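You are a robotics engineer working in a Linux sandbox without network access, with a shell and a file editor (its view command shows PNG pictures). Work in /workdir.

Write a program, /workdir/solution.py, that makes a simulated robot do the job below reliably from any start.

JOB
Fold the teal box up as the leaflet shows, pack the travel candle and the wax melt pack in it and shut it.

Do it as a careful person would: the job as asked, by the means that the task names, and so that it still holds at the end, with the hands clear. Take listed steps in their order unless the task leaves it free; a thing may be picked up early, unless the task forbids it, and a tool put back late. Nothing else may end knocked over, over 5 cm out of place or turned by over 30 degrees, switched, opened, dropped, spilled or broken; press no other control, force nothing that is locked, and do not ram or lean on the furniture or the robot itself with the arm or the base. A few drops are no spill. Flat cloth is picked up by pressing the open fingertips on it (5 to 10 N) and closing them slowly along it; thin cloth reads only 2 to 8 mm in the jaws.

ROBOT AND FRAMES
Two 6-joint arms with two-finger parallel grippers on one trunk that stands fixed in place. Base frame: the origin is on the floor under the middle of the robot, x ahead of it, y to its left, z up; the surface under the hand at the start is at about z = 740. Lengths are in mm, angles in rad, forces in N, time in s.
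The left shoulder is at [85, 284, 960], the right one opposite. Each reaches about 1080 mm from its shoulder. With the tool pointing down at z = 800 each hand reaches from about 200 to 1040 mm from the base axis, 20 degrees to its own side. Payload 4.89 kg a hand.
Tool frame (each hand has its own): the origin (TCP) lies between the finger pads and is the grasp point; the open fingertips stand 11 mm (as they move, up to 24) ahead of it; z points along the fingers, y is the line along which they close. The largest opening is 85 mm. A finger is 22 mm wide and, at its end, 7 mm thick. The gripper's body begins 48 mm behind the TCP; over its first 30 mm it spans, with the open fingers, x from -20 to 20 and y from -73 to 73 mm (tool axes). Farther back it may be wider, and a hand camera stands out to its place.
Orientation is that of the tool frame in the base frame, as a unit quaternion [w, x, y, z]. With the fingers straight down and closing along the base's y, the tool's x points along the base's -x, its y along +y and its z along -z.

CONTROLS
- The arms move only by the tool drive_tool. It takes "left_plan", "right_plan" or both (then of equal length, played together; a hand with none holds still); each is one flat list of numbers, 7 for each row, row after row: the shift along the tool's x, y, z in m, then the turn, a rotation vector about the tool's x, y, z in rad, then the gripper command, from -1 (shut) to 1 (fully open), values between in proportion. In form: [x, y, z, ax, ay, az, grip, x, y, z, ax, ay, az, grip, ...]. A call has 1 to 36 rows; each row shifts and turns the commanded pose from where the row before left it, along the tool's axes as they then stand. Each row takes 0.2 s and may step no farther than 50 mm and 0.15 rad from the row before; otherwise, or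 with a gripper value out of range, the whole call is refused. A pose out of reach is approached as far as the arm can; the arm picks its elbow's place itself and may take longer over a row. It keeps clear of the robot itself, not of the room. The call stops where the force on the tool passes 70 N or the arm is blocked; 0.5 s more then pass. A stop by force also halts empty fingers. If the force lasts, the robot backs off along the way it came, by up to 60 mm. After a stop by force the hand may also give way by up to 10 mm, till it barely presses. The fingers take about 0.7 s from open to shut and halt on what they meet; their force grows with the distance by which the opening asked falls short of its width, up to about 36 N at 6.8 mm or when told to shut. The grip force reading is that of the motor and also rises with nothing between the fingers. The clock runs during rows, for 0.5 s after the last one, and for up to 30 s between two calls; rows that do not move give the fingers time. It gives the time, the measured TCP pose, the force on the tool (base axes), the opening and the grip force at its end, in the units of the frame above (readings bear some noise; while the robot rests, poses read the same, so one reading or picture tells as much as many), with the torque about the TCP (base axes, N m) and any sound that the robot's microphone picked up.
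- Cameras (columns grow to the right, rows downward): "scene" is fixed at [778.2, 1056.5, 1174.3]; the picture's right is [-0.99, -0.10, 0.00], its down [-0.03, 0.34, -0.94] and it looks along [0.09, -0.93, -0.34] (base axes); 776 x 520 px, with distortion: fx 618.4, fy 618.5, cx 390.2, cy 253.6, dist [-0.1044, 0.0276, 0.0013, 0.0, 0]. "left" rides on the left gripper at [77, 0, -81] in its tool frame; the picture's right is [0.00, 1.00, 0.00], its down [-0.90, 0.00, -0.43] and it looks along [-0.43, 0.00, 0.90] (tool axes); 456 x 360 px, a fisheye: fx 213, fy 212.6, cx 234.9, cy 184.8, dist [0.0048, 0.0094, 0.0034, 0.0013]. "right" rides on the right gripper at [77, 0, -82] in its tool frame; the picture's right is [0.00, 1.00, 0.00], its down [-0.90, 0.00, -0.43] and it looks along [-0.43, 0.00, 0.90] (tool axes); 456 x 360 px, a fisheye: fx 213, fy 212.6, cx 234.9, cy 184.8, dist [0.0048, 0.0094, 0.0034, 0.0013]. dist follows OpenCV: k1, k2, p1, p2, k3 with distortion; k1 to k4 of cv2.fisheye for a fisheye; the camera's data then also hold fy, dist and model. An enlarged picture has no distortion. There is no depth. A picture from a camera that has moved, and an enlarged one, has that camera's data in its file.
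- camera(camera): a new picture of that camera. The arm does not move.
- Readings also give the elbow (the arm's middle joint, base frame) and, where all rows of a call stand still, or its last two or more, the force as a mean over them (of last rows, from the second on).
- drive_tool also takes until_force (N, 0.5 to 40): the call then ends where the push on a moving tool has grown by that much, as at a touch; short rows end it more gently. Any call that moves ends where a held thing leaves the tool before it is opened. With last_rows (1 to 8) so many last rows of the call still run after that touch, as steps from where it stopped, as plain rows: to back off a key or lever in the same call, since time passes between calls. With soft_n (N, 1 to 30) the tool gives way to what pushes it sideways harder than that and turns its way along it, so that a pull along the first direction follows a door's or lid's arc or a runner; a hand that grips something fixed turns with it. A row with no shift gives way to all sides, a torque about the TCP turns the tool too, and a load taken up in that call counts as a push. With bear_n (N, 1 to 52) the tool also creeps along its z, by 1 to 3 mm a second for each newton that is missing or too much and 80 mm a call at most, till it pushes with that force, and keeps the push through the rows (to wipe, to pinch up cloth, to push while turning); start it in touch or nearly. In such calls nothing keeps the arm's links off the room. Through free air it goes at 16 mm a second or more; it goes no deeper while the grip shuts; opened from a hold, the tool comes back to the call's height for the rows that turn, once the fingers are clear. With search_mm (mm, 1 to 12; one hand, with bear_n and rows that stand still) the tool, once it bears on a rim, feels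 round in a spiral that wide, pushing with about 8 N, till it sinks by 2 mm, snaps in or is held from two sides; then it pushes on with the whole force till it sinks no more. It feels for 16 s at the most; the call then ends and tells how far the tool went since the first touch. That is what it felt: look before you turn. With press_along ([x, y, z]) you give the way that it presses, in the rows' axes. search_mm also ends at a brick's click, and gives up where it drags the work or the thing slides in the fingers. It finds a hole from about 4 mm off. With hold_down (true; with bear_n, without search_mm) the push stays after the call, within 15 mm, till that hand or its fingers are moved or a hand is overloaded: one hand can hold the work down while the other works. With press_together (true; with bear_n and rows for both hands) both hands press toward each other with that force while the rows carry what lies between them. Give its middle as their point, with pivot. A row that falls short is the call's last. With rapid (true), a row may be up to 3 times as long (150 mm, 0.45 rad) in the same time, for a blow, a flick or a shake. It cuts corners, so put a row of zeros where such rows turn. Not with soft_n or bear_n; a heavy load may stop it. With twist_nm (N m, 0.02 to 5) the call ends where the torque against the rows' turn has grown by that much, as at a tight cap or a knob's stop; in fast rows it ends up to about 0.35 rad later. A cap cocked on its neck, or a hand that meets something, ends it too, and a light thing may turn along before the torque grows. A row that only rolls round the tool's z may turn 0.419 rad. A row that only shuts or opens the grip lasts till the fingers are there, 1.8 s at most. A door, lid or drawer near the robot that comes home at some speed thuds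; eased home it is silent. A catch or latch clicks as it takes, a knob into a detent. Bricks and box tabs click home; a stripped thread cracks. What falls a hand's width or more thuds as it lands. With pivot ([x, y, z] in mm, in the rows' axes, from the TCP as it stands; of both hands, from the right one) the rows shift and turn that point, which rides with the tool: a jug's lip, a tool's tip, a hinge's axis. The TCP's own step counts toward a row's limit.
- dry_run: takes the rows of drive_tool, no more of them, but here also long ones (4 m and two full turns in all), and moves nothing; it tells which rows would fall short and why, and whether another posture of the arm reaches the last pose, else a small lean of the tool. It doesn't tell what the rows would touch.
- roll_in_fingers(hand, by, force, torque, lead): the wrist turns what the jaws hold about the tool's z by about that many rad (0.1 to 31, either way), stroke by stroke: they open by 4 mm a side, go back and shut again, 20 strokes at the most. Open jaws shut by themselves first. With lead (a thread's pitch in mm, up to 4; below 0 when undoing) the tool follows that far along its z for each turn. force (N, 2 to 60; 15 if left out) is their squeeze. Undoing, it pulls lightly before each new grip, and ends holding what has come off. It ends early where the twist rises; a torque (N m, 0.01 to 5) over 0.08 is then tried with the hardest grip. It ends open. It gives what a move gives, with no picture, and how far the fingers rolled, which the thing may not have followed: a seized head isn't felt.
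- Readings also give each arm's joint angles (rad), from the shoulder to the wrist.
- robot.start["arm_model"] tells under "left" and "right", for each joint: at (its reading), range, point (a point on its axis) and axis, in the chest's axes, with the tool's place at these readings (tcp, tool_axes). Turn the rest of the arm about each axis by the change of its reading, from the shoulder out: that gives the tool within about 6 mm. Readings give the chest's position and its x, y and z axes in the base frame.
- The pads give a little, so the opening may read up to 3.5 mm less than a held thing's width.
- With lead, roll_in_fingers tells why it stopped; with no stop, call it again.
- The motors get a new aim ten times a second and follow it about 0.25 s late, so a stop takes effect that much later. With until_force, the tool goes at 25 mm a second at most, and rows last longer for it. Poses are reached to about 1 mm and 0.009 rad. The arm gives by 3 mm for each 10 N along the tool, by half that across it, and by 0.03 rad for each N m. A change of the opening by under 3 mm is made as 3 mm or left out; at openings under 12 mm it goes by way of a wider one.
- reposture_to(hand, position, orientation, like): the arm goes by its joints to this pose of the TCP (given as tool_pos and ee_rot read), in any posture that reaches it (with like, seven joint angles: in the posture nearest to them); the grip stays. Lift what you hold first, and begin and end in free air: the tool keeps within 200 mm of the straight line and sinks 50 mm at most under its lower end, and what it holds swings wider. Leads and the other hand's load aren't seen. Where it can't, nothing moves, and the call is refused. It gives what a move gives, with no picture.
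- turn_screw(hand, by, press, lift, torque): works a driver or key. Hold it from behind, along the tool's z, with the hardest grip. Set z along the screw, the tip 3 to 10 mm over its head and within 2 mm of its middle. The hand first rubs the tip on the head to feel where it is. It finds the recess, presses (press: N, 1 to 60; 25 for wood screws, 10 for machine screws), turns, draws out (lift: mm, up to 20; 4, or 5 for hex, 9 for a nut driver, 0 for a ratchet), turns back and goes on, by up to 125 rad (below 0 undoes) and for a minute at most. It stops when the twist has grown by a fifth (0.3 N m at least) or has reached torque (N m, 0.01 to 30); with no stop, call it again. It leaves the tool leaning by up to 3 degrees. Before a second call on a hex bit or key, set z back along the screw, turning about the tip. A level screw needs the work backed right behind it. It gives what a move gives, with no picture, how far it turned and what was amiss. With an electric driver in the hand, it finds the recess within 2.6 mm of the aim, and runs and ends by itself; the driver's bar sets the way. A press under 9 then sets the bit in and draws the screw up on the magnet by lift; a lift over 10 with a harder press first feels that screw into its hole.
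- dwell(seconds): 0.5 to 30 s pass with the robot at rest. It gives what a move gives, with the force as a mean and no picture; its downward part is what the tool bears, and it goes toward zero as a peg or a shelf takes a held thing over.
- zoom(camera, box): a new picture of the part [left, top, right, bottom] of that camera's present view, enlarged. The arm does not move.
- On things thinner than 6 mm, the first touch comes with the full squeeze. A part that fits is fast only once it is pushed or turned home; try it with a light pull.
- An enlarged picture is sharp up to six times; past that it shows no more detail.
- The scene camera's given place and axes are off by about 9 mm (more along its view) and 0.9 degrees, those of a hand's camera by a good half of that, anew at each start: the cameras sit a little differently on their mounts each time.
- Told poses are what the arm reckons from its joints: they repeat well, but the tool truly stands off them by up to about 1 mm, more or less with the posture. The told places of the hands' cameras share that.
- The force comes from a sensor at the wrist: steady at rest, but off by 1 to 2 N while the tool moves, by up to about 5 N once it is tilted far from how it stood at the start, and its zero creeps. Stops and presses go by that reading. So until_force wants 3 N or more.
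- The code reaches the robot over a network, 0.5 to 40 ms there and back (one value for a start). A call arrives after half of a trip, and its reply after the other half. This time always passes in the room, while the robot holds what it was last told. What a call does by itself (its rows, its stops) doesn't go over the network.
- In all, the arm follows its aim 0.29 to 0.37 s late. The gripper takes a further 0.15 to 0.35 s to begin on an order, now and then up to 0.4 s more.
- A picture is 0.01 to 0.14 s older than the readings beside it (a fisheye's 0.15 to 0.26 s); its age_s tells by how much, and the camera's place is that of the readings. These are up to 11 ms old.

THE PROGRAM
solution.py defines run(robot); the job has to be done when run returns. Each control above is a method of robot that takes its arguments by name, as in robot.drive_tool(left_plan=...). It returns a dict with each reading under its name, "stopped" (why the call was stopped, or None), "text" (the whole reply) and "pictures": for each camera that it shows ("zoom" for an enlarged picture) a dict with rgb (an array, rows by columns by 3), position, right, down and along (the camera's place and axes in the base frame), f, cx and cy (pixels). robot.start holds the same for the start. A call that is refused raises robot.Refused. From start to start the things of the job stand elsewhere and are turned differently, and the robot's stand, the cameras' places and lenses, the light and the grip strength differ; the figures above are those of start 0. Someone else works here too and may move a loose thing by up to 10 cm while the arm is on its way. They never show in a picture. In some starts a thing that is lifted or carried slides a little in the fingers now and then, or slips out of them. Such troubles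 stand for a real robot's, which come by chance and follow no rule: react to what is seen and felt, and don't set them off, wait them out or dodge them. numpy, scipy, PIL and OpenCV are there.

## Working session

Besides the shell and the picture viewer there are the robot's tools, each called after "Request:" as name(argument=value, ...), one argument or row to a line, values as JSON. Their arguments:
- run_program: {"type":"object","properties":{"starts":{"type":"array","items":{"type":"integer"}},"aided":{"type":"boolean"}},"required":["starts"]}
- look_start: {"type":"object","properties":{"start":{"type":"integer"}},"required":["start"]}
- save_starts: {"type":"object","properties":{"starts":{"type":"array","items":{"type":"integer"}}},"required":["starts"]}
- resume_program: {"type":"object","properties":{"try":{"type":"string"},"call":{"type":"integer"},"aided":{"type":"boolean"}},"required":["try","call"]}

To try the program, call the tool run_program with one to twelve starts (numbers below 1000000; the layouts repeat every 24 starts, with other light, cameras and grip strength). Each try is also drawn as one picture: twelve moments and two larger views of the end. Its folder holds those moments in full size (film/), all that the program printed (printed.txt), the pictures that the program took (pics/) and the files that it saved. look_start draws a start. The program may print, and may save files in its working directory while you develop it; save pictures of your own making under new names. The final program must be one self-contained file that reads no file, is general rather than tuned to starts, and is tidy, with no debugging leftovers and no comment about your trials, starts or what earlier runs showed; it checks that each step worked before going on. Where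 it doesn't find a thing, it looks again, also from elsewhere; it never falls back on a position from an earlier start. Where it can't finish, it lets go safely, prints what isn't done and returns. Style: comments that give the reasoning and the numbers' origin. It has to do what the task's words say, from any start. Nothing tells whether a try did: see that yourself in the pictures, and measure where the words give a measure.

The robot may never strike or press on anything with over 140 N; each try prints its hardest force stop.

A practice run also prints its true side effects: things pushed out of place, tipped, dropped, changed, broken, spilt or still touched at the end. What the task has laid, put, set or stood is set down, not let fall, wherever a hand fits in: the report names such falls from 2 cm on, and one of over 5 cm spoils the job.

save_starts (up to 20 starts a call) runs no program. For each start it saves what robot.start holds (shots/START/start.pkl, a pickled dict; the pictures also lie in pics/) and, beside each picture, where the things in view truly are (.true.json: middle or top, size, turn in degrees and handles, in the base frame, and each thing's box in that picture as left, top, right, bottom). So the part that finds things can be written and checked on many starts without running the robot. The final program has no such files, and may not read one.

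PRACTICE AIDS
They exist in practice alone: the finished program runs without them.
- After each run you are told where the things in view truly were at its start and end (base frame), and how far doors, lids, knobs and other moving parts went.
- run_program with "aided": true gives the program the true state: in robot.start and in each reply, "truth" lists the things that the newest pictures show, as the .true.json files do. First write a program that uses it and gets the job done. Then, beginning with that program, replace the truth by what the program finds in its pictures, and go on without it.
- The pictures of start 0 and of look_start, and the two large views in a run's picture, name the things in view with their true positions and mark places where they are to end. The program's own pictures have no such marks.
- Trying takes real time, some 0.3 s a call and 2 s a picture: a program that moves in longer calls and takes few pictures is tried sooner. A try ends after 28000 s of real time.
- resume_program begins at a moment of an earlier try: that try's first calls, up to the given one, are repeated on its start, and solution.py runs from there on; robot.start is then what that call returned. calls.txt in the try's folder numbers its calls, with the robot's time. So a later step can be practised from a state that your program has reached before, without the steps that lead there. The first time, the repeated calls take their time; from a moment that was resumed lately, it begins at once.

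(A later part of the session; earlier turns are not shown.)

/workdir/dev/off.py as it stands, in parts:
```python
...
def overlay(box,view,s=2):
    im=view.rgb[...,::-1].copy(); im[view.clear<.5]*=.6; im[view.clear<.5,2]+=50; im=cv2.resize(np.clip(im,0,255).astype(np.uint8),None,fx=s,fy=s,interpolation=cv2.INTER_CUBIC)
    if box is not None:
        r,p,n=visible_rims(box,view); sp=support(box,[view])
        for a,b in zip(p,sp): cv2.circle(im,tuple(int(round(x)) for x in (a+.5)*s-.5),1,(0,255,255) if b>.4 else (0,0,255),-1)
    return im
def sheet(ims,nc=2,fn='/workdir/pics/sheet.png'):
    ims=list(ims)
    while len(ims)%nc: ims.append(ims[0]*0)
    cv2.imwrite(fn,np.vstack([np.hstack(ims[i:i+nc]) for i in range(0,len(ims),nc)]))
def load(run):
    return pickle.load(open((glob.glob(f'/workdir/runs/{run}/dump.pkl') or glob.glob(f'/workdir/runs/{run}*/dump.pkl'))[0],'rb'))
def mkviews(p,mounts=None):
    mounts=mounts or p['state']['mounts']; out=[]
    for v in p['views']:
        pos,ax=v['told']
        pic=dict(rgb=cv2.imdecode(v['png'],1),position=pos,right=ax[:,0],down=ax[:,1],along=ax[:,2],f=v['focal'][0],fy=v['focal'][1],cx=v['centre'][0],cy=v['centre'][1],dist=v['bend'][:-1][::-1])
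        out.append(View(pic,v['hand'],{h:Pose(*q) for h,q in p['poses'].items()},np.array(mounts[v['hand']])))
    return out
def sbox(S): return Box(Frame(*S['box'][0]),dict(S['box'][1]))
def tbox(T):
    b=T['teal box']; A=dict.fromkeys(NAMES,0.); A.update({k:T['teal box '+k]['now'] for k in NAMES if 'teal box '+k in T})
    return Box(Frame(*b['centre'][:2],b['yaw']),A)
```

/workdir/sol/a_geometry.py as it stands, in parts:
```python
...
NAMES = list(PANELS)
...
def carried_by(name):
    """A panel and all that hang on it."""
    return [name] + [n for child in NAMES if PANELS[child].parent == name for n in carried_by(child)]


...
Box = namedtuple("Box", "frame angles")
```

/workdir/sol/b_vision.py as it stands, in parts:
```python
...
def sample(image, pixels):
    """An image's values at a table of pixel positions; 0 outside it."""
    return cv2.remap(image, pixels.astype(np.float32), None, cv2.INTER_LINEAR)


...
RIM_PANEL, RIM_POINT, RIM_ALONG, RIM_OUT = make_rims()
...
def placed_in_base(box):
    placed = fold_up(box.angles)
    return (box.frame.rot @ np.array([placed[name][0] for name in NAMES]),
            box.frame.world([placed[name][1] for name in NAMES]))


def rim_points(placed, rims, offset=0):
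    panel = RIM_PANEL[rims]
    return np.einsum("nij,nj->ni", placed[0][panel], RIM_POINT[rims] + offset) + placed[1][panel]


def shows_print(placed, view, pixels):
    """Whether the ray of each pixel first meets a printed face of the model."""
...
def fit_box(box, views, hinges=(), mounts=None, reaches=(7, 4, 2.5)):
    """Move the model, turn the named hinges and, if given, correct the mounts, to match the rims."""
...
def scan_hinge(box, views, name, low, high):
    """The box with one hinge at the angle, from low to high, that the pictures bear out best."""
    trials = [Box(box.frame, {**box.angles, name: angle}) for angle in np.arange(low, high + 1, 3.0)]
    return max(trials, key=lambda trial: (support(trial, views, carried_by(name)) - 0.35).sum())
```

```bash
cd /workdir && cat dev/build.sh dev/dbg.py dev/off.py dev/show.py; ls runs | tail -20
```

```text
#!/bin/bash
# build.sh            -> final solution
# build.sh dbg [LAST] [run FIRST] -> with debug shim (optionally resuming state of step FIRST from run)
cd /workdir; cat sol/[a-d]_*.py > solution.py
if [ "$1" = dbg ]; then cat dev/dbg.py >> solution.py; echo "LAST=${2:-99}" >> solution.py
 if [ -n "$3" ]; then python3 -c "
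import pickle,glob
n,S=pickle.load(open(glob.glob('runs/$3/**/dump.pkl',recursive=True)[0],'rb'))['states'][$4]
open('solution.py','a').write(f'FIRST,STATE,CALL0=$4,{S},{n}\n'); print('resume call',n)"; fi
 [ -n "$EXTRA" ] && cat $EXTRA >> solution.py
fi
python3 -m py_compile solution.py


# ======== DEBUG SHIM ========
import pickle, time, traceback, base64
SH={'left side':'LS','right side':'RS','left front ear':'LF','right front ear':'RF','left back ear':'LB','right back ear':'RB','front wall':'FW','wall top':'WT','inner wall':'IW','back wall':'BW','lid':'LID','left lid wing':'LW','right lid wing':'RW','lid flap':'FL'}
class Spy:
    def __init__(s,r,n0): s.r=r; s.start=r.start; s.Refused=r.Refused; s.n=n0; s.T={}; s.t=0; s.pics=[]; s.up(r.start)
    def up(s,o):
        s.now={t['name']:t for t in o.get('truth',[])}; s.T.update(s.now); s.t=o.get('time',s.t)
    def frc(s,o,kw={}):
        t=tbox(s); F=t.frame if t else BASE; out=f'   c{s.n} t{s.t:.0f}'
        for h in HANDS:
            w,x,y,z=o[h+'_ee_rot']; p=Pose(vec(*o[h+'_tool_pos']),Rotation.from_quat([x,y,z,w]).as_matrix(),min(85,o[h+'_grip_width']))
            out+=' %s(%.0f,%.0f,%.0f)w%.0f F(%.0f,%.0f,%.0f)'%(h[0].upper(),*F.local(p.tip),p.width,*(vec(*o[h+'_ft_force'])@F.rot))
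        if t: out+=' box(%.0f,%.0f,%.0f)'%(*F.origin[:2],F.yaw)+(f" tilt{s.T['teal box']['tilt']}" if s.T['teal box'].get('tilt') else '')+''.join(f' {SH[k]}{t.angles[k]:.0f}' for k in SH if k in WATCH)
        if ITEMS:
            for n in('travel candle','wax melt pack'):
                if n in s.now: out+=' %s(%.0f,%.0f,%.0f)'%(n[0],*F.local(vec(*s.now[n]['centre'])))+(f"tilt{s.now[n]['tilt']}" if s.now[n]['tilt'] else '')
            out+=' ff%.0f,%.0f'%(o['left_finger_force'],o['right_finger_force'])
        print(out)
    def __getattr__(s,k):
        def f(**kw):
            s.n+=1; o=getattr(s.r,k)(**kw)
            if k!='dry_run': s.up(o)
            if o.get('heard'): print(f'   c{s.n} HEARD',o['heard'])
            if o.get('stopped') and 'as was asked' not in o['stopped']: print(f'   c{s.n} STOP',o['stopped'][:150])
            if k in('drive_tool','dwell') and (VERB>2 or max(np.linalg.norm(o[h+'_ft_force']) for h in HANDS)>52): s.frc(o,kw)
            if k=='dry_run' and 'fall short' in o['text'] and VERB>1: print('   dry',o['text'][:160].replace('\n',' '))
            return o
        return f
VERB=1; WATCH=[]; ITEMS=False
def tbox(spy):
    T=spy.T
    if 'teal box' not in T: return None
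    b=T['teal box']; A=dict.fromkeys(NAMES,0.); A.update({k:T['teal box '+k]['now'] for k in SH if 'teal box '+k in T})
    return Box(Frame(*b['centre'][:2],b['yaw']),A)
def report(job,tag,views=None):
    spy=job.robot; t=tbox(spy); b=job.box; o=f'c{spy.n} t{spy.t:.0f} {tag} ({b.frame.origin[0]-job.edge:.0f},{b.frame.origin[1]:.0f},{b.frame.yaw:.0f})'
    if views: sp=support(b,views)>.4; o+=f' sup{sp.mean():.2f}/{len(sp)}'
    if t:
        o+=' err(%.1f,%.1f,%.1f)'%(*t.frame.local(b.frame.origin)[:2],wrap(b.frame.yaw-t.frame.yaw))
        if spy.T['teal box'].get('tilt'): o+=f" tilt{spy.T['teal box']['tilt']}"
    for k,v in SH.items():
        e=b.angles[k]
        if t and 'teal box '+k in spy.now and (k in job.loose or abs(e-t.angles[k])>3): o+=f' {v}{t.angles[k]:.0f}'+(f'[{e:.0f}]' if abs(e-t.angles[k])>2 else '')
        elif not t and k in job.loose: o+=f' {v}{e:.0f}'
    print(o)
def state(job):
    return dict(mounts={h:np.round(m,3).tolist() for h,m in job.mounts.items()},edge=job.edge and float(job.edge),box=job.box and ([round(float(x),2) for x in (*job.frame.origin[:2],job.frame.yaw)],{k:round(float(v),1) for k,v in job.box.angles.items()}),places={i.name:p and [round(float(x),1) for x in (*p.origin[:2],p.yaw)] for i,p in job.places.items()},loose=sorted(job.loose),clicks=job.arms.clicks,widths={h:float(p.width) for h,p in job.arms.sent.items()})
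def restore(job,S):
    job.mounts={h:np.array(m) for h,m in S['mounts'].items()}; job.edge=S['edge']; job.box=Box(Frame(*S['box'][0]),S['box'][1]); job.loose=set(S['loose']); job.arms.clicks=S['clicks']
    job.places={i:S['places'][i.name] and Frame(*S['places'][i.name]) for i in(CANDLE,WAX)}
    for h,w in S['widths'].items(): job.arms.sent[h]=job.arms.sent[h].opened(w)
class Dbg(Folder):
    def views(s,*hands):
        vs=Folder.views(s,*hands); spy=s.robot; s.seen=vs
        spy.pics.append(dict(n=spy.n,state=state(s),truth=dict(spy.T),poses={h:tuple(s.arms.measured(h)) for h in HANDS},views=[dict(hand=v.hand,png=cv2.imencode('.png',v.rgb.astype(np.uint8))[1],told=v.told,focal=v.focal,centre=v.centre,bend=v.bend) for v in vs]))
        return vs
    def locate(s,scan=None):
        v=Folder.locate(s,scan)
        if scan or VERB>1 or not hasattr(s,'lastf') or s.off_goal(s.lastf)>3: report(s,'loc',v)
        s.lastf=s.frame; return v
    def hold(s,*a,**k):
        Folder.hold(s,*a,**k)
        if VERB>1: report(s,'held',s.seen)
    def survey(s):
        Folder.survey(s); report(s,f'survey edge {s.edge}'); print('   mounts',{h:np.round(m,1).tolist() for h,m in s.mounts.items()}); s.itemrep()
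    def itemrep(s):
        o=''
        for i,p in s.places.items():
            t=s.robot.T.get(i.name); o+=f' {i.name[:3]}'+(str(np.round([*p.origin[:2]],0).tolist()) if p else ' None')
            if p and t: o+=f" err{np.round(p.origin[:2]-t['centre'][:2],0).tolist()}"+(f",{wrap(p.yaw-t['yaw'],180):.0f}" if i is WAX else '')+f" z{t['centre'][2]-740:.0f}"+(f" TILT{t['tilt']}" if t['tilt'] else '')
        print(f'   c{s.robot.n} items'+o)
    def pick(s,item):
        h=Folder.pick(s,item); print(f'   c{s.robot.n} picked {item.name} {h} w{s.arms.width(h)} F{s.arms.last[h+"_finger_force"]} lean{np.degrees(np.arccos(min(1,-s.arms.sent[h].rot[2,2]))):.0f}'); return h
    def fetch(s,*a):
        Folder.fetch(s,*a); s.itemrep()
FIRST,LAST,STATE,CALL0=0,99,None,0
LOUD={}; MAXT=2
def run(robot):
    spy=Spy(robot,CALL0); job=Dbg(spy); job.troubles=0; S={}; t0=time.time()
    if STATE: restore(job,STATE)
    try:
        for k,(title,step) in enumerate(STEPS):
            if k<FIRST or k>LAST: continue
            globals().update(VERB=3 if k in LOUD else 1,WATCH=[n for n in SH if SH[n] in LOUD.get(k,'').split()])
            S[k]=(spy.n,state(job)); print(f'## {k} {title} c{spy.n} t{spy.t:.0f} real{time.time()-t0:.0f}')
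            def one(job):
                try: (getattr(job,step.__name__) if step.__name__!='<lambda>' else lambda:step(job))()
                except Trouble as e:
                    print(f'   c{spy.n} TROUBLE at',' < '.join(f'{f.name}:{f.lineno}' for f in traceback.extract_tb(e.__traceback__)[:0:-1] if f.name not in('move','go','travel')))
                    if job.box: report(job,'trouble')
                    job.troubles+=1
                    if job.troubles>MAXT: raise RuntimeError(str(e))
                    raise
            if not attempt(job,title,one): raise RuntimeError('gave up')
        S[LAST+1]=(spy.n,state(job)); print(f'## done c{spy.n} t{spy.t:.0f} real{time.time()-t0:.0f}')
    except Exception as e:
        print('FAILED',repr(e)); print(' < '.join(f'{f.name}:{f.lineno}' for f in traceback.extract_tb(e.__traceback__)[::-1]))
        if job.box: report(job,'end')
    pickle.dump(dict(states=S,pics=spy.pics),open('dump.pkl','wb'))
import sys,json,glob,pickle,time
exec(open('/workdir/sol/a_geometry.py').read()); exec(open('/workdir/sol/b_vision.py').read())
def q2R(q): return Rotation.from_quat([q[1],q[2],q[3],q[0]]).as_matrix()
def overlay(box,view,s=2):
    im=view.rgb[...,::-1].copy(); im[view.clear<.5]*=.6; im[view.clear<.5,2]+=50; im=cv2.resize(np.clip(im,0,255).astype(np.uint8),None,fx=s,fy=s,interpolation=cv2.INTER_CUBIC)
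    if box is not None:
        r,p,n=visible_rims(box,view); sp=support(box,[view])
        for a,b in zip(p,sp): cv2.circle(im,tuple(int(round(x)) for x in (a+.5)*s-.5),1,(0,255,255) if b>.4 else (0,0,255),-1)
    return im
def sheet(ims,nc=2,fn='/workdir/pics/sheet.png'):
    ims=list(ims)
    while len(ims)%nc: ims.append(ims[0]*0)
    cv2.imwrite(fn,np.vstack([np.hstack(ims[i:i+nc]) for i in range(0,len(ims),nc)]))
def load(run):
    return pickle.load(open((glob.glob(f'/workdir/runs/{run}/dump.pkl') or glob.glob(f'/workdir/runs/{run}*/dump.pkl'))[0],'rb'))
def mkviews(p,mounts=None):
    mounts=mounts or p['state']['mounts']; out=[]
    for v in p['views']:
        pos,ax=v['told']
        pic=dict(rgb=cv2.imdecode(v['png'],1),position=pos,right=ax[:,0],down=ax[:,1],along=ax[:,2],f=v['focal'][0],fy=v['focal'][1],cx=v['centre'][0],cy=v['centre'][1],dist=v['bend'][:-1][::-1])
        out.append(View(pic,v['hand'],{h:Pose(*q) for h,q in p['poses'].items()},np.array(mounts[v['hand']])))
    return out
def sbox(S): return Box(Frame(*S['box'][0]),dict(S['box'][1]))
def tbox(T):
    b=T['teal box']; A=dict.fromkeys(NAMES,0.); A.update({k:T['teal box '+k]['now'] for k in NAMES if 'teal box '+k in T})
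    return Box(Frame(*b['centre'][:2],b['yaw']),A)
import sys
exec(open('/workdir/dev/off.py').read())
D=load(sys.argv[1]); ns=[p['n'] for p in D['pics']]
if len(sys.argv)<3: print(ns); sys.exit()
ims=[]
for a in sys.argv[2:]:
    i=int(np.argmin([abs(n-int(a)) for n in ns])); p=D['pics'][i]
    S=D['pics'][i+1]['state'] if i+1<len(ns) else p['state']
    for v in mkviews(p): ims.append(cv2.resize(overlay(sbox(S) if S['box'] else None,v),None,fx=.75,fy=.75,interpolation=cv2.INTER_AREA)); cv2.putText(ims[-1],f"{p['n']} {v.hand}",(4,16),0,.6,(0,0,255))
sheet(ims,2)
044_start1
044_start13
044_start19
044_start9
045_start19
046_start19
047_start19
048_start19
049_start24
049_start27
049_start29
049_start31
049_start32
049_start34
049_start35
049_start38
049_start40
049_start41
049_start42
049_start44
```

```bash
cd /workdir && cat dev/calib.py; ls runs/049_start38 | head -20; ls /tmp/*.py /tmp/*.pkl | head -60
```

```text
exec(open('/workdir/dev/off.py').read())
def true_mounts(D,every=2):
    ps=[p for p in D['pics'] if p['state']['box'] and len(p['views'])==2 and 'teal box' in p['truth'] and not p['truth']['teal box'].get('tilt')][::every][:14]
    M={h:np.array(ps[0]['state']['mounts'][h]) for h in HANDS}; out={}
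    for h in HANDS:
        vs=[(tbox(p['truth']),[v for v in mkviews(p) if v.hand==h][0]) for p in ps]; m=M[h]
        for reach in (7,4,2.5):
            for b,v in vs: v.remount(m)
            ms=[match_rims(b,v,reach) for b,v in vs]; pts=[rim_points(placed_in_base(b),x[0]) for (b,v),x in zip(vs,ms)]
            def f(m):
                r=[]
                for (b,v),x,P in zip(vs,ms,pts): v.remount(m); r.append(((v.pixels(P)-x[1])*x[2]).sum(1))
                return np.concatenate(r+[m/vec(5,5,5,.6,.6,.6)])
            m=least_squares(f,m,loss='cauchy',f_scale=reach/4,x_scale=[5,5,5,.6,.6,.6]).x
        out[h]=m
    return M,out
if __name__=='__main__':
    R={}
    for s in sys.argv[2:]:
        D=load(f'{sys.argv[1]}_start{s}/'); M,T=true_mounts(D); R[s]=T
        for h in HANDS: print(s,h[0],'true',np.round(T[h],1),'survey-true',np.round(M[h]-T[h],1))
    pickle.dump(R,open(f'/tmp/mounts_{sys.argv[1]}_{sys.argv[2]}.pkl','wb'))
calls.txt
dump.pkl
film
film.png
pics
printed.txt
solution.py
/tmp/mounts_049_24.pkl
/tmp/mounts_049_35.pkl
/tmp/t.py
/tmp/x.py
```

```bash
cd /workdir && cat runs/049_start38/printed.txt | cut -c1-220; echo; cat runs/049_start42/printed.txt | cut -c1-220 | sed -n '/## 8/,/## 9/p'; cat runs/049_start40/printed.txt | cut -c1-220 | sed -n '/## 8/,/## 9/p'; cat runs/049_start27/printed.txt | cut -c1-220 | sed -n '/## 8/,$p'
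```

```text
## 0 find the box and the goods c0 t0 real0
c10 t14 survey edge 580.0 (237,89,131) err(-0.6,-0.1,-0.4)
   mounts {'left': [3.6, 1.1, -1.7, 0.1, -0.3, 0.2], 'right': [-0.5, 3.6, -3.5, 0.3, 0.5, -0.1]}
   c10 items tra[936.0, 244.0] err[3.0, 2.0] z14 wax[831.0, -324.0] err[2.0, 1.0],0 z11
## 1 put the goods aside c10 t14 real56
   c18 picked wax melt pack right w41.6 F9.2 lean0
   c26 items tra[936.0, 244.0] err[3.0, 2.0] z14 wax[689.0, -339.0] err[3.0, -0.0],0 z11
   c32 picked travel candle left w52.8 F6.2 lean0
   c40 items tra[689.0, 340.0] err[4.0, 0.0] z14 wax[689.0, -339.0] err[3.0, -0.0],0 z11
## 2 raise the sides c40 t62 real251
c48 t65 loc (238,89,131) sup0.92/541 err(-0.4,-0.7,-0.3)
c58 t84 loc (103,64,173) sup0.92/564 err(-0.2,-0.6,-0.2)
c72 t105 loc (64,39,232) sup0.93/640 err(-0.4,-0.0,-0.1)
c85 t124 loc (12,5,266) sup0.91/446 err(-0.4,1.7,-0.3)
c98 t138 loc (10,1,269) sup0.87/495 err(-0.1,1.5,0.1)
c113 t172 loc (10,1,269) sup0.92/658 err(-0.3,0.7,0.0) RS86[83] RF-13 RB-13
c128 t201 loc (10,2,269) sup0.92/676 err(0.5,-0.1,0.0) RS93[90] RF-37 RB-37
c143 t234 loc (11,0,269) sup0.98/667 err(0.9,-0.1,0.2) LS88 RS93[90] LF-20 RF-37 LB-20 RB-37
## 3 turn in the front ears c143 t234 real1233
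c158 t264 loc (12,0,269) sup0.98/656 err(0.8,0.8,0.3) LS81 RS93[90] LF88 RF-37 LB-20 RB-37
c173 t295 loc (13,0,269) sup0.97/642 err(0.8,0.7,0.2) LS81 RS85[83] LF88 RF88 LB-20 RB-37
## 4 roll the front wall over c173 t295 real1562
## 5 press its tabs home c193 t338 real1823
c207 t366 loc (150,0,90) sup0.93/527 err(-0.6,-0.4,0.2) LB-20[-25] RB-37
   c212 HEARD click, click
## 6 turn in the back ears c214 t378 real2010
c229 t409 loc (150,0,90) sup0.93/551 err(-1.0,0.5,0.4) LB89 RB-37
c244 t439 loc (150,-0,90) sup0.93/538 err(-0.1,0.2,0.3) LB89[91] RB89[91]
## 7 raise the back wall c244 t439 real2334
c260 t474 loc (149,-0,91) sup0.90/435 err(-0.5,0.7,0.5) BW40[38] LID1
## 8 fold the lid's wings and flap c260 t474 real2503
c287 t532 loc (150,-0,90) sup0.88/564 err(-0.3,1.2,0.4) BW8[5] LID0[4] LW90[65]
c302 t561 loc (150,-0,90) sup0.94/592 err(-0.3,0.9,0.3) BW9[7] LID0[2] LW97[94]
c317 t591 loc (151,-0,90) sup0.93/635 err(-0.4,0.1,0.3) BW10[7] LID0[3] LW97[94] RW95
c331 t616 loc (151,-0,90) sup0.87/630 err(-0.3,0.6,0.4) BW11[7] LID0[4] LW97[94] FL56[-35]
c345 t643 loc (151,-0,90) sup0.92/643 err(-0.1,0.7,0.4) BW12[8] LID0[3] LW97[94] FL60
c361 t680 loc (152,0,90) sup0.88/460 err(-0.7,0.3,0.3) BW45[43] LID1[3] LW97[94] FL58[56]
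## 9 pack the candle and the wax melts c361 t680 real3608
   c372 picked travel candle left w52.8 F19.0 lean0
   c379 items tra[728.0, 38.0] err[-1.0, 6.0] z17 wax[689.0, -339.0] err[3.0, -0.0],0 z11
   c385 picked wax melt pack right w41.6 F10.5 lean0
   c392 items tra[728.0, 38.0] err[-1.0, 6.0] z17 wax[730.0, -34.0] err[6.0, -1.0],0 z14
## 10 shut the lid c392 t734 real3873
c406 t756 loc (120,-27,0) sup0.84/404 err(1.0,2.3,0.4) BW44 LID1[3] LW97[94] FL58[52]
c421 t801 loc (120,-26,0) sup0.92/420 err(0.8,1.6,0.2) BW87[89] LID90[86] LW97[94] FL88
## done c421 t801 real4228

## 8 fold the lid's wings and flap c240 t439 real2320
c267 t495 loc (152,3,-270) sup0.93/606 err(1.3,-0.4,-0.0) BW8 LID0 LW94[92]
c282 t525 loc (153,4,-270) sup0.89/606 err(1.5,-0.8,-0.0) BW9 LID0 RW93[7]
c297 t555 loc (153,4,-270) sup0.91/615 err(1.8,-0.8,0.0) BW10 LID0 RW100[460]
   c306 STOP stopped in row 23 (left hand): the force on the tool passed its limit at 84 N (the readings are from after the stop); the commanded pose is now the me
   c306 TROUBLE at swing:1013 < crease:1153 < <lambda>:1157 < until:1033 < fold_lid:1157
c306 t571 trouble (153,3,-270) err(1.2,-2.0,0.0) tilt10 BW10[0] LID-0 RW100[459]
Could not fold the lid's wings and flap: an arm was stopped: stopped in row 23 (left hand): the force on the tool passed its limit at 84 N (the readings are from after the stop); the commanded pose is now the measured on
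c312 t580 loc (152,2,-270) sup0.89/518 err(0.3,0.8,-0.2) BW10[13] LID-0[-2] RW100[45]
c339 t637 loc (154,4,-270) sup0.94/632 err(1.8,-0.8,0.0) BW8 LID0 RW100
c353 t665 loc (154,4,-270) sup0.92/627 err(1.9,-1.5,0.1) BW9[12] LID0[-3] FL55
c369 t703 loc (155,4,-270) sup0.77/444 err(0.9,-0.9,-0.4) BW44[48] LID1[-4] FL55[51]
## 9 pack the candle and the wax melts c369 t703 real3704
## 8 fold the lid's wings and flap c262 t481 real2367
c289 t539 loc (154,-3,-270) sup0.97/607 err(-0.4,1.3,0.1) BW8 LID0[2] LW91[89]
c304 t571 loc (154,-4,-270) sup0.97/646 err(-0.8,0.9,0.1) BW9 LID0[3] RW95[453]
   c313 STOP stopped in row 22 (left hand): the force on the tool passed its limit at 90 N (the readings are from after the stop); the commanded pose is now the me
   c313 TROUBLE at swing:1013 < crease:1153 < <lambda>:1157 < until:1033 < fold_lid:1157
c313 t587 trouble (154,-4,-270) err(-0.7,-0.1,0.1) tilt9 BW9[0] LID-0 RW95[453]
Could not fold the lid's wings and flap: an arm was stopped: stopped in row 22 (left hand): the force on the tool passed its limit at 90 N (the readings are from after the stop); the commanded pose is now the measured on
c319 t596 loc (155,-4,-270) sup0.92/493 err(-1.1,-0.3,-0.0) BW9 LID-0 RW95[44]
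c345 t654 loc (155,-4,-270) sup0.96/648 err(-0.6,-0.5,0.2) BW8 LID0 FL55[52]
c361 t693 loc (155,-3,-270) sup0.92/478 err(-0.5,0.8,0.1) BW45 LID1 FL55[50]
## 9 pack the candle and the wax melts c361 t693 real3379
## 8 fold the lid's wings and flap c240 t449 real2199
c243 t456 loc (152,1,-271) sup0.64/448 err(0.4,1.3,-1.1) RB89[94] BW40 LID1
c255 t482 loc (154,4,-270) sup0.78/575 err(3.3,-0.9,0.0) RB89[94] BW7 LID-0
c267 t509 loc (154,4,-270) sup0.77/616 err(2.7,0.3,-0.2) LB88[91] RB89[94] BW8 LID0 LW97
c282 t538 loc (154,4,-270) sup0.74/635 err(3.2,-0.4,-0.1) LB88[91] RB89[94] BW9[11] LID0[-2] RW89[92]
c306 t582 loc (153,1,-271) sup0.79/1400 err(0.9,1.6,-0.1) LB88[91] RB89[94] BW10
c309 t590 loc (156,3,-271) sup0.64/631 err(3.1,-0.7,0.4) LB88[91] RB89[94] BW10[12] LID0[-2] FL14[90]
c330 t630 loc (153,1,-271) sup0.80/1422 err(0.7,1.5,-0.1) LB88[91] RB89[94] BW11
c333 t637 loc (156,3,-271) sup0.65/634 err(3.2,-0.9,0.4) LB88[91] RB89[94] BW11[13] LID0 FL2[88]
c354 t678 loc (154,1,-271) sup0.79/1406 err(1.0,1.2,-0.1) LB88[91] RB89[94] BW12
   c354 TROUBLE at until:1032 < fold_lid:1162
c354 t678 trouble (154,1,-271) err(1.0,1.2,-0.1) LB88[91] RB89[94] BW12
Could not fold the lid's wings and flap: the lid flap stands at 92 degrees
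c358 t684 loc (154,-1,-271) sup0.78/507 err(-0.6,1.4,-0.2) LB88[91] RB89[94] BW12[15] LID0[-3] FL0[-4]
c394 t755 loc (155,0,-272) sup0.79/1404 err(0.1,2.1,-0.6) LB88[91] RB89[94] BW8
c397 t763 loc (157,3,-271) sup0.65/632 err(2.8,-0.3,0.0) LB88[91] RB89[94] BW8[10] LID0 FL13[93]
c408 t784 loc (158,3,-271) sup0.63/655 err(3.3,-0.8,0.1) LB88[91] RB89[94] BW9[12] LID0[-3] FL2[103]
c421 t805 loc (155,0,-272) sup0.91/1437 err(0.1,1.8,-0.5) LB88[91] RB89[94] BW9
c442 t854 loc (155,-0,-272) sup0.79/1403 err(1.0,1.6,-0.7) LB88[91] RB89[94] BW10
   c442 TROUBLE at until:1032 < fold_lid:1162
c442 t854 trouble (155,-0,-272) err(1.0,1.6,-0.7) LB88[91] RB89[94] BW10
Could not fold the lid's wings and flap: the lid flap stands at 92 degrees
c446 t860 loc (155,-1,-272) sup0.81/509 err(-0.1,2.2,-0.8) LB88[91] RB89[94] BW10[13] LID0[-3] FL17[13]
c472 t915 loc (160,1,-272) sup0.64/628 err(2.8,-1.4,-0.0) LB88[91] RB89[94] BW8[11] LID0[-3] FL12[91]
c479 t922 loc (155,-4,-273) sup0.73/513 err(-2.4,3.3,-1.3) LB88[91] RB89[94] BW8[11] LID0[-3] FL12[93]
c489 t943 loc (147,3,-271) sup0.76/523 err(-0.5,1.7,-0.8) LB88[91] RB89[94] BW8[11] LID-0[-3] FL12[93]
c501 t968 loc (149,7,-270) sup0.68/582 err(3.7,-0.4,0.1) LB88[91] RB89[94] BW9[12] LID0[-3] FL4[461]
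   c513 STOP stopped in row 9 (right hand): the force on the tool passed its limit at 70 N (the readings are from after the stop); the commanded pose is now the me
   c513 TROUBLE at swing:1019 < crease:1153 < <lambda>:1162 < until:1033 < fold_lid:1162
c513 t997 trouble (150,7,-270) err(-5.2,-10.7,-5.0) tilt16 LB88[91] RB89[94] BW10[0] LID6[0] FL-80[61]
Could not fold the lid's wings and flap: an arm was stopped: stopped in row 9 (right hand): the force on the tool passed its limit at 70 N (the readings are from after the stop); the commanded pose is now the measured on
FAILED RuntimeError('gave up')
run:1371
c517 t1005 end (150,7,-270) err(-5.0,-8.8,-5.0) LB88[91] RB89[94] BW9[0] LID7[0]
```

```bash
cd /workdir && cat > dev/replay.py <<'EOF'
# replay the post-fold locates of a run offline with the current code
exec(open('/workdir/dev/off.py').read())
import re,os
EXP={'side':[93.5,95.15,96.8],'ear':[87.45,89.65,91.85],'wing':[93.5,95.7,97.9],'flap':[55,57.75,60.5],'back wall':[53.9]}
def cases(run):
    D=load(run+'/'); out=[]
    for p in D['pics']:
        S=p['state']
        if not S['box'] or len(p['views'])!=2: continue
        A=S['box'][1]
        for n in S['loose']:
            for k,vals in EXP.items():
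                if k in n and any(abs(A[n]-v)<.06 for v in vals):
                    scan={n:(-9,120)}
                    if k=='side': scan.update({n.replace('side',e):(-60,9) for e in('front ear','back ear')})
                    out.append((p,scan))
    return out
def fitted(box,views,scan,loose):
    for name,(lo,hi) in scan.items(): box=scan_hinge(box,views,name,lo,hi)
    return box,fit_box(box,views,sorted(loose))
if __name__=='__main__':
    M={}
    for f in glob.glob('/tmp/mounts_049*'): M.update(pickle.load(open(f,'rb')))
    for s in sys.argv[2:]:
        o=f'{s}:'
        for p,scan in cases(f'049_start{s}'):
            n=list(scan)[0]
            if sys.argv[1]!='all' and not any(k in n for k in sys.argv[1].split(',')): continue
            vs=mkviews(p,M[s] if os.environ.get('TRUE') else None); t=tbox(p['truth']); b=fit_box(sbox(p['state']),vs); b1,b2=fitted(b,vs,scan,p['state']['loose'])
            o+=f" c{p['n']} {''.join(w[0] for w in n.split())} {t.angles[n]:.0f}[{b1.angles[n]:.0f},{b2.angles[n]:.0f}]"+('!!' if abs(b2.angles[n]-t.angles[n])>6 else '')
        print(o,flush=True)
EOF
time python3 dev/replay.py wing,flap 24 27 29 31 32 34 38 40 41 42 44
```

```text
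24: c276 llw 91[111,95] c291 rlw 93[96,91] c305 lf 54[48,54]
27: c267 llw 97[99,95] c282 rlw 89[54,78]!! c296 lf 14[105,106]!! c300 lf 14[117,112]!! c303 lf 14[120,115]!! c306 lf 14[108,95]!! c320 lf 2[105,111]!! c324 lf 2[45,21]!! c327 lf 2[120,115]!! c330 lf 2[108,108]!! c344 lf 0[105,106]!! c348 lf 0[42,18]!! c351 lf 0[120,113]!! c354 lf 0[108,109]!! c384 lf 13[105,106]!! c388 lf 13[60,36]!! c391 lf 13[21,16] c394 lf 13[108,107]!! c408 lf 2[108,108]!! c432 lf 17[105,116]!! c436 lf 17[120,113]!! c439 lf 17[21,19] c442 lf 17[108,109]!! c472 lf 12[105,105]!! c501 lf 4[105,103]!!
29: c256 llw 95[96,93] c271 rlw 94[108,92] c285 lf 56[42,55]
31: c268 llw 95[96,94] c283 rlw 94[75,93] c297 lf 55[24,48]!!
32: c245 llw 94[93,92] c260 rlw 91[93,90] c274 lf 55[24,48]!!
34: c251 llw 91[93,88] c266 rlw 94[57,81]!! c280 lf 55[24,48]!!
38: c287 llw 90[69,65]!! c302 llw 97[96,94] c317 rlw 95[108,93] c331 lf 56[27,51] c345 lf 60[45,58]
40: c289 llw 91[93,89] c304 rlw 95[54,78]!! c345 lf 55[24,48]!!
41: c259 llw 92[93,89] c274 rlw 94[96,93] c288 lf 54[51,55]
42: c267 llw 94[93,92] c282 rlw 93[51,44]!! c297 rlw 100[48,45]!! c339 rlw 100[72,96] c353 lf 55[24,48]!!
44: c275 llw 92[93,89] c290 rlw 91[96,89] c304 lf 55[24,48]!!
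real	0m33.137s
user	0m57.766s
sys	0m0.454s
```

```bash
cd /workdir && cat > /tmp/t.py <<'EOF'
exec(open('/workdir/dev/replay.py').read().split("if __name__")[0])
ims=[]
for s,c in ((42,282),(42,353)):
    for p,scan in cases(f'049_start{s}'):
        if p['n']==c:
            vs=mkviews(p); t=tbox(p['truth'])
            for v in vs: ims.append(overlay(t,v,2))
sheet(ims,2)
EOF
python3 /tmp/t.py
```

```text
(no output)
```

View /workdir/pics/sheet.png

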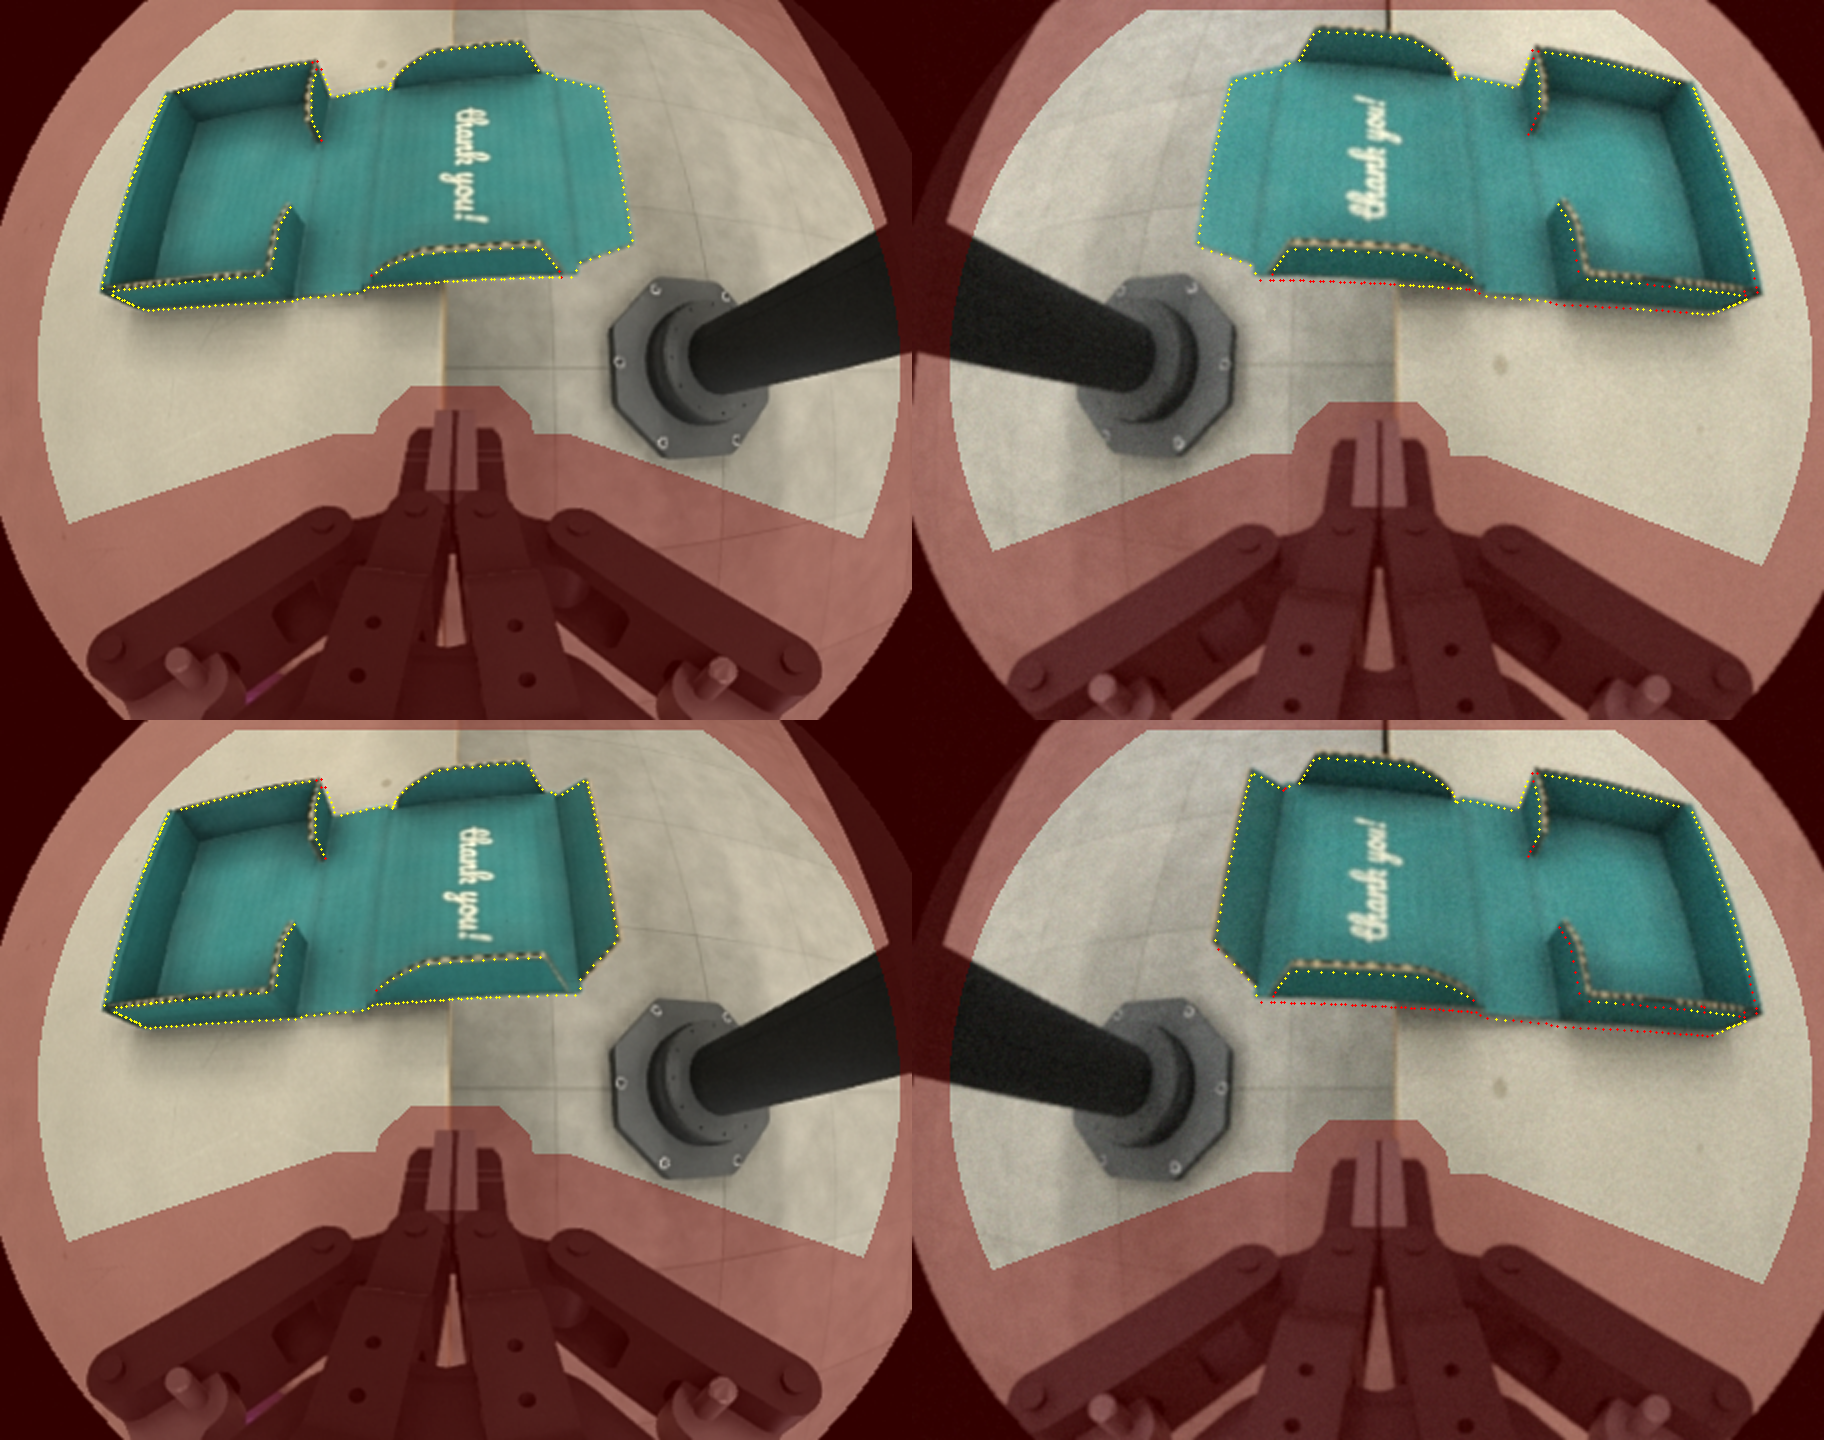

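```bash
cd /workdir && cat > /tmp/t.py <<'EOF'
exec(open('/workdir/dev/replay.py').read().split("if __name__")[0])
def scan2(box, views, name, low, high):
    trials = [Box(box.frame, {**box.angles, name: angle}) for angle in np.arange(low, high + 1, 4.0)]
    rims = np.flatnonzero(np.isin(RIM_PANEL, [NAMES.index(n) for n in carried_by(name)]))
    placed = [placed_in_base(t) for t in trials]
    swept = np.concatenate([rim_points(p, rims) for p in placed])
    scores = np.zeros(len(trials))
    for view in views:
        pixels = np.unique(np.round(view.pixels(swept) / 2), axis=0) * 2
        evidence = sample((view.teal - 0.5) * view.clear, pixels[None])[0]
        scores += [shows_print(p, view, pixels) @ evidence for p in placed]
    return trials[scores.argmax()]
M={}
for f in glob.glob('/tmp/mounts_049*'): M.update(pickle.load(open(f,'rb')))
for s in sys.argv[2:]:
    o=f'{s}:'; t0=time.time(); k=0
    for p,scan in cases(f'049_start{s}'):
        n=list(scan)[0]
        if sys.argv[1]!='all' and not any(k in n for k in sys.argv[1].split(',')): continue
        if s=='27' and p['n']>330: continue
        vs=mkviews(p); t=tbox(p['truth']); L=p['state']['loose']; b=fit_box(sbox(p['state']),vs,L)
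        b1=b; b0=b
        for name,r in scan.items(): b1=scan2(b1,vs,name,*r); b0=scan_hinge(b0,vs,name,*r)
        b2=fit_box(b1,vs,L)
        o+=f" c{p['n']} {''.join(w[0] for w in n.split())} {t.angles[n]:.0f}[{b.angles[n]:.0f},{b0.angles[n]:.0f},{b1.angles[n]:.0f},{b2.angles[n]:.0f}]"+('!!' if abs(b2.angles[n]-t.angles[n])>5 else ''); k+=1
    print(o,round((time.time()-t0)/max(k,1),1),flush=True)
EOF
export OMP_NUM_THREADS=1; (python3 /tmp/t.py all 24 27 29 31 32 34 > /tmp/o1 &  python3 /tmp/t.py all 35 38 40 41 42 44 > /tmp/o2; wait); cat /tmp/o1 /tmp/o2
```

```text
24: c117 rs 89[92,93,95,92] c132 ls 91[90,90,91,90] c147 lfe 86[86,87,87,86] c162 rfe 86[85,84,83,85] c218 lbe 88[90,90,91,90] c233 rbe 88[91,90,91,91] c249 bw 40[38,36,35,40] c276 llw 91[94,96,95,94] c291 rlw 93[91,93,95,91] c305 lf 54[54,57,59,54] c321 bw 44[53,54,51,46] 1.4
27: c98 rs 91[94,93,95,94] c113 ls 91[92,93,91,92] c128 lfe 87[88,87,87,88] c143 rfe 86[86,87,87,86] c199 lbe 88[91,90,91,91] c214 rbe 89[94,93,91,94] c230 bw 40[42,42,43,41] c234 bw 40[46,45,47,46]!! c237 bw 40[42,42,43,42] c240 bw 40[38,36,35,39] c267 llw 97[95,96,99,95] c282 rlw 89[92,93,95,92] c296 lf 14[31,15,7,11] c300 lf 14[31,27,15,14] c303 lf 14[44,30,15,16] c306 lf 14[31,18,31,20]!! c320 lf 2[34,12,-5,2] c324 lf 2[34,27,11,4] c327 lf 2[58,0,-1,2] c330 lf 2[34,9,31,17]!! 1.1
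29: c97 rs 91[91,90,91,91] c112 ls 91[90,90,91,90] c127 lfe 88[88,87,87,88] c142 rfe 86[85,84,83,85] c198 lbe 88[90,90,91,90] c201 lbe 88[90,90,91,90] c213 lbe 88[90,90,91,90] c213 rbe 90[93,93,91,93] c229 bw 41[40,39,39,40] c256 llw 95[93,93,95,93] c271 rlw 94[92,93,95,92] c285 lf 56[56,57,59,56] c301 bw 45[46,45,47,46] 1.2
31: c109 rs 88[89,90,91,89] c124 ls 89[90,90,91,90] c139 lfe 86[88,87,87,87] c142 lfe 86[88,87,87,88] c154 rfe 89[90,90,87,90] c157 rfe 89[89,90,87,89] c210 lbe 88[91,90,91,91] c225 rbe 88[91,90,91,91] c241 bw 40[40,39,39,40] c268 llw 95[94,93,95,94] c283 rlw 94[93,96,95,93] c297 lf 55[50,51,51,50] c313 bw 44[47,48,47,47] 1.1
32: c86 rs 91[91,93,91,91] c101 ls 90[90,90,91,90] c116 lfe 87[88,87,87,88] c131 rfe 86[87,87,87,87] c134 lfe 87[87,87,87,87] c187 lbe 88[90,90,91,90] c202 rbe 91[93,93,91,93] c218 bw 40[41,39,39,41] c245 llw 94[92,93,95,92] c260 rlw 91[90,90,91,90] c274 lf 55[53,54,55,53] c290 bw 45[49,48,47,49] 1.6
34: c92 rs 86[85,87,87,85] c107 ls 89[89,90,91,89] c122 lfe 88[89,87,87,89] c137 rfe 88[88,87,87,88] c193 lbe 89[91,90,91,91] c208 rbe 88[92,90,91,92] c224 bw 40[41,39,39,41] c251 llw 91[88,90,91,88] c266 rlw 94[94,93,95,93] c280 lf 55[52,51,51,52] c296 bw 45[46,45,47,46] 1.6
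35: c82 rs 91[91,93,91,91] c97 ls 86[85,84,87,85] c112 lfe 89[88,87,87,88] c127 rfe 87[86,84,83,86] c183 lbe 88[90,90,91,90] c198 rbe 89[91,90,87,91] c214 bw 41[41,39,39,39] 1.3
38: c113 rs 86[83,84,83,83] c128 rs 93[90,90,91,90] c143 ls 88[86,87,87,86] c158 lfe 88[88,87,87,88] c173 rfe 88[88,87,87,88] c229 lbe 89[91,90,91,91] c244 rbe 89[91,90,91,91] c260 bw 40[38,39,39,38] c287 llw 90[86,87,87,86] c302 llw 97[94,93,95,94] c317 rlw 95[93,93,95,93] c331 lf 56[54,54,55,54] c345 lf 60[58,60,59,58] c361 bw 45[43,42,43,43] 1.2
40: c130 rs 88[86,87,87,86] c145 ls 91[90,90,91,90] c160 lfe 86[86,84,87,86] c175 rfe 89[89,87,87,89] c231 lbe 89[91,90,91,92] c246 rbe 87[89,87,87,89] c262 bw 40[39,39,39,39] c289 llw 91[89,90,91,89] c304 rlw 95[93,93,95,93] c345 lf 55[52,51,55,52] c361 bw 45[44,42,43,45] 1.5
41: c100 rs 86[84,84,83,84] c115 ls 89[89,90,91,89] c130 lfe 87[87,87,87,87] c145 lfe 87[87,87,87,87] c145 rfe 89[89,90,87,89] c148 lfe 87[87,87,87,87] c201 lbe 88[91,90,91,91] c216 rbe 88[91,90,91,91] c232 bw 40[43,42,43,43] c259 llw 92[89,90,91,89] c274 rlw 94[93,96,103,93] c288 lf 54[55,57,55,55] c304 bw 45[48,48,47,47] 1.3
42: c108 rs 91[92,93,95,92] c123 ls 91[90,90,91,90] c138 lfe 87[88,87,87,88] c153 rfe 86[87,87,87,87] c209 lbe 89[91,90,91,91] c224 rbe 90[92,93,91,92] c240 bw 40[42,42,43,41] c267 llw 94[92,93,95,92] c282 rlw 93[92,93,95,92] c297 rlw 100[100,99,103,100] c339 rlw 100[100,99,103,100] c353 lf 55[53,54,55,54] c369 bw 44[49,48,47,48] 1.3
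44: c116 rs 86[84,84,87,84] c131 ls 87[87,87,87,87] c146 lfe 88[88,87,87,88] c161 rfe 89[89,87,87,89] c217 lbe 88[89,87,87,89] c232 rbe 89[90,90,87,90] c248 bw 41[41,42,43,41] c275 llw 92[89,90,91,89] c290 rlw 91[89,90,91,89] c304 lf 55[51,51,51,51] c320 bw 45[45,45,47,45] 1.3
```

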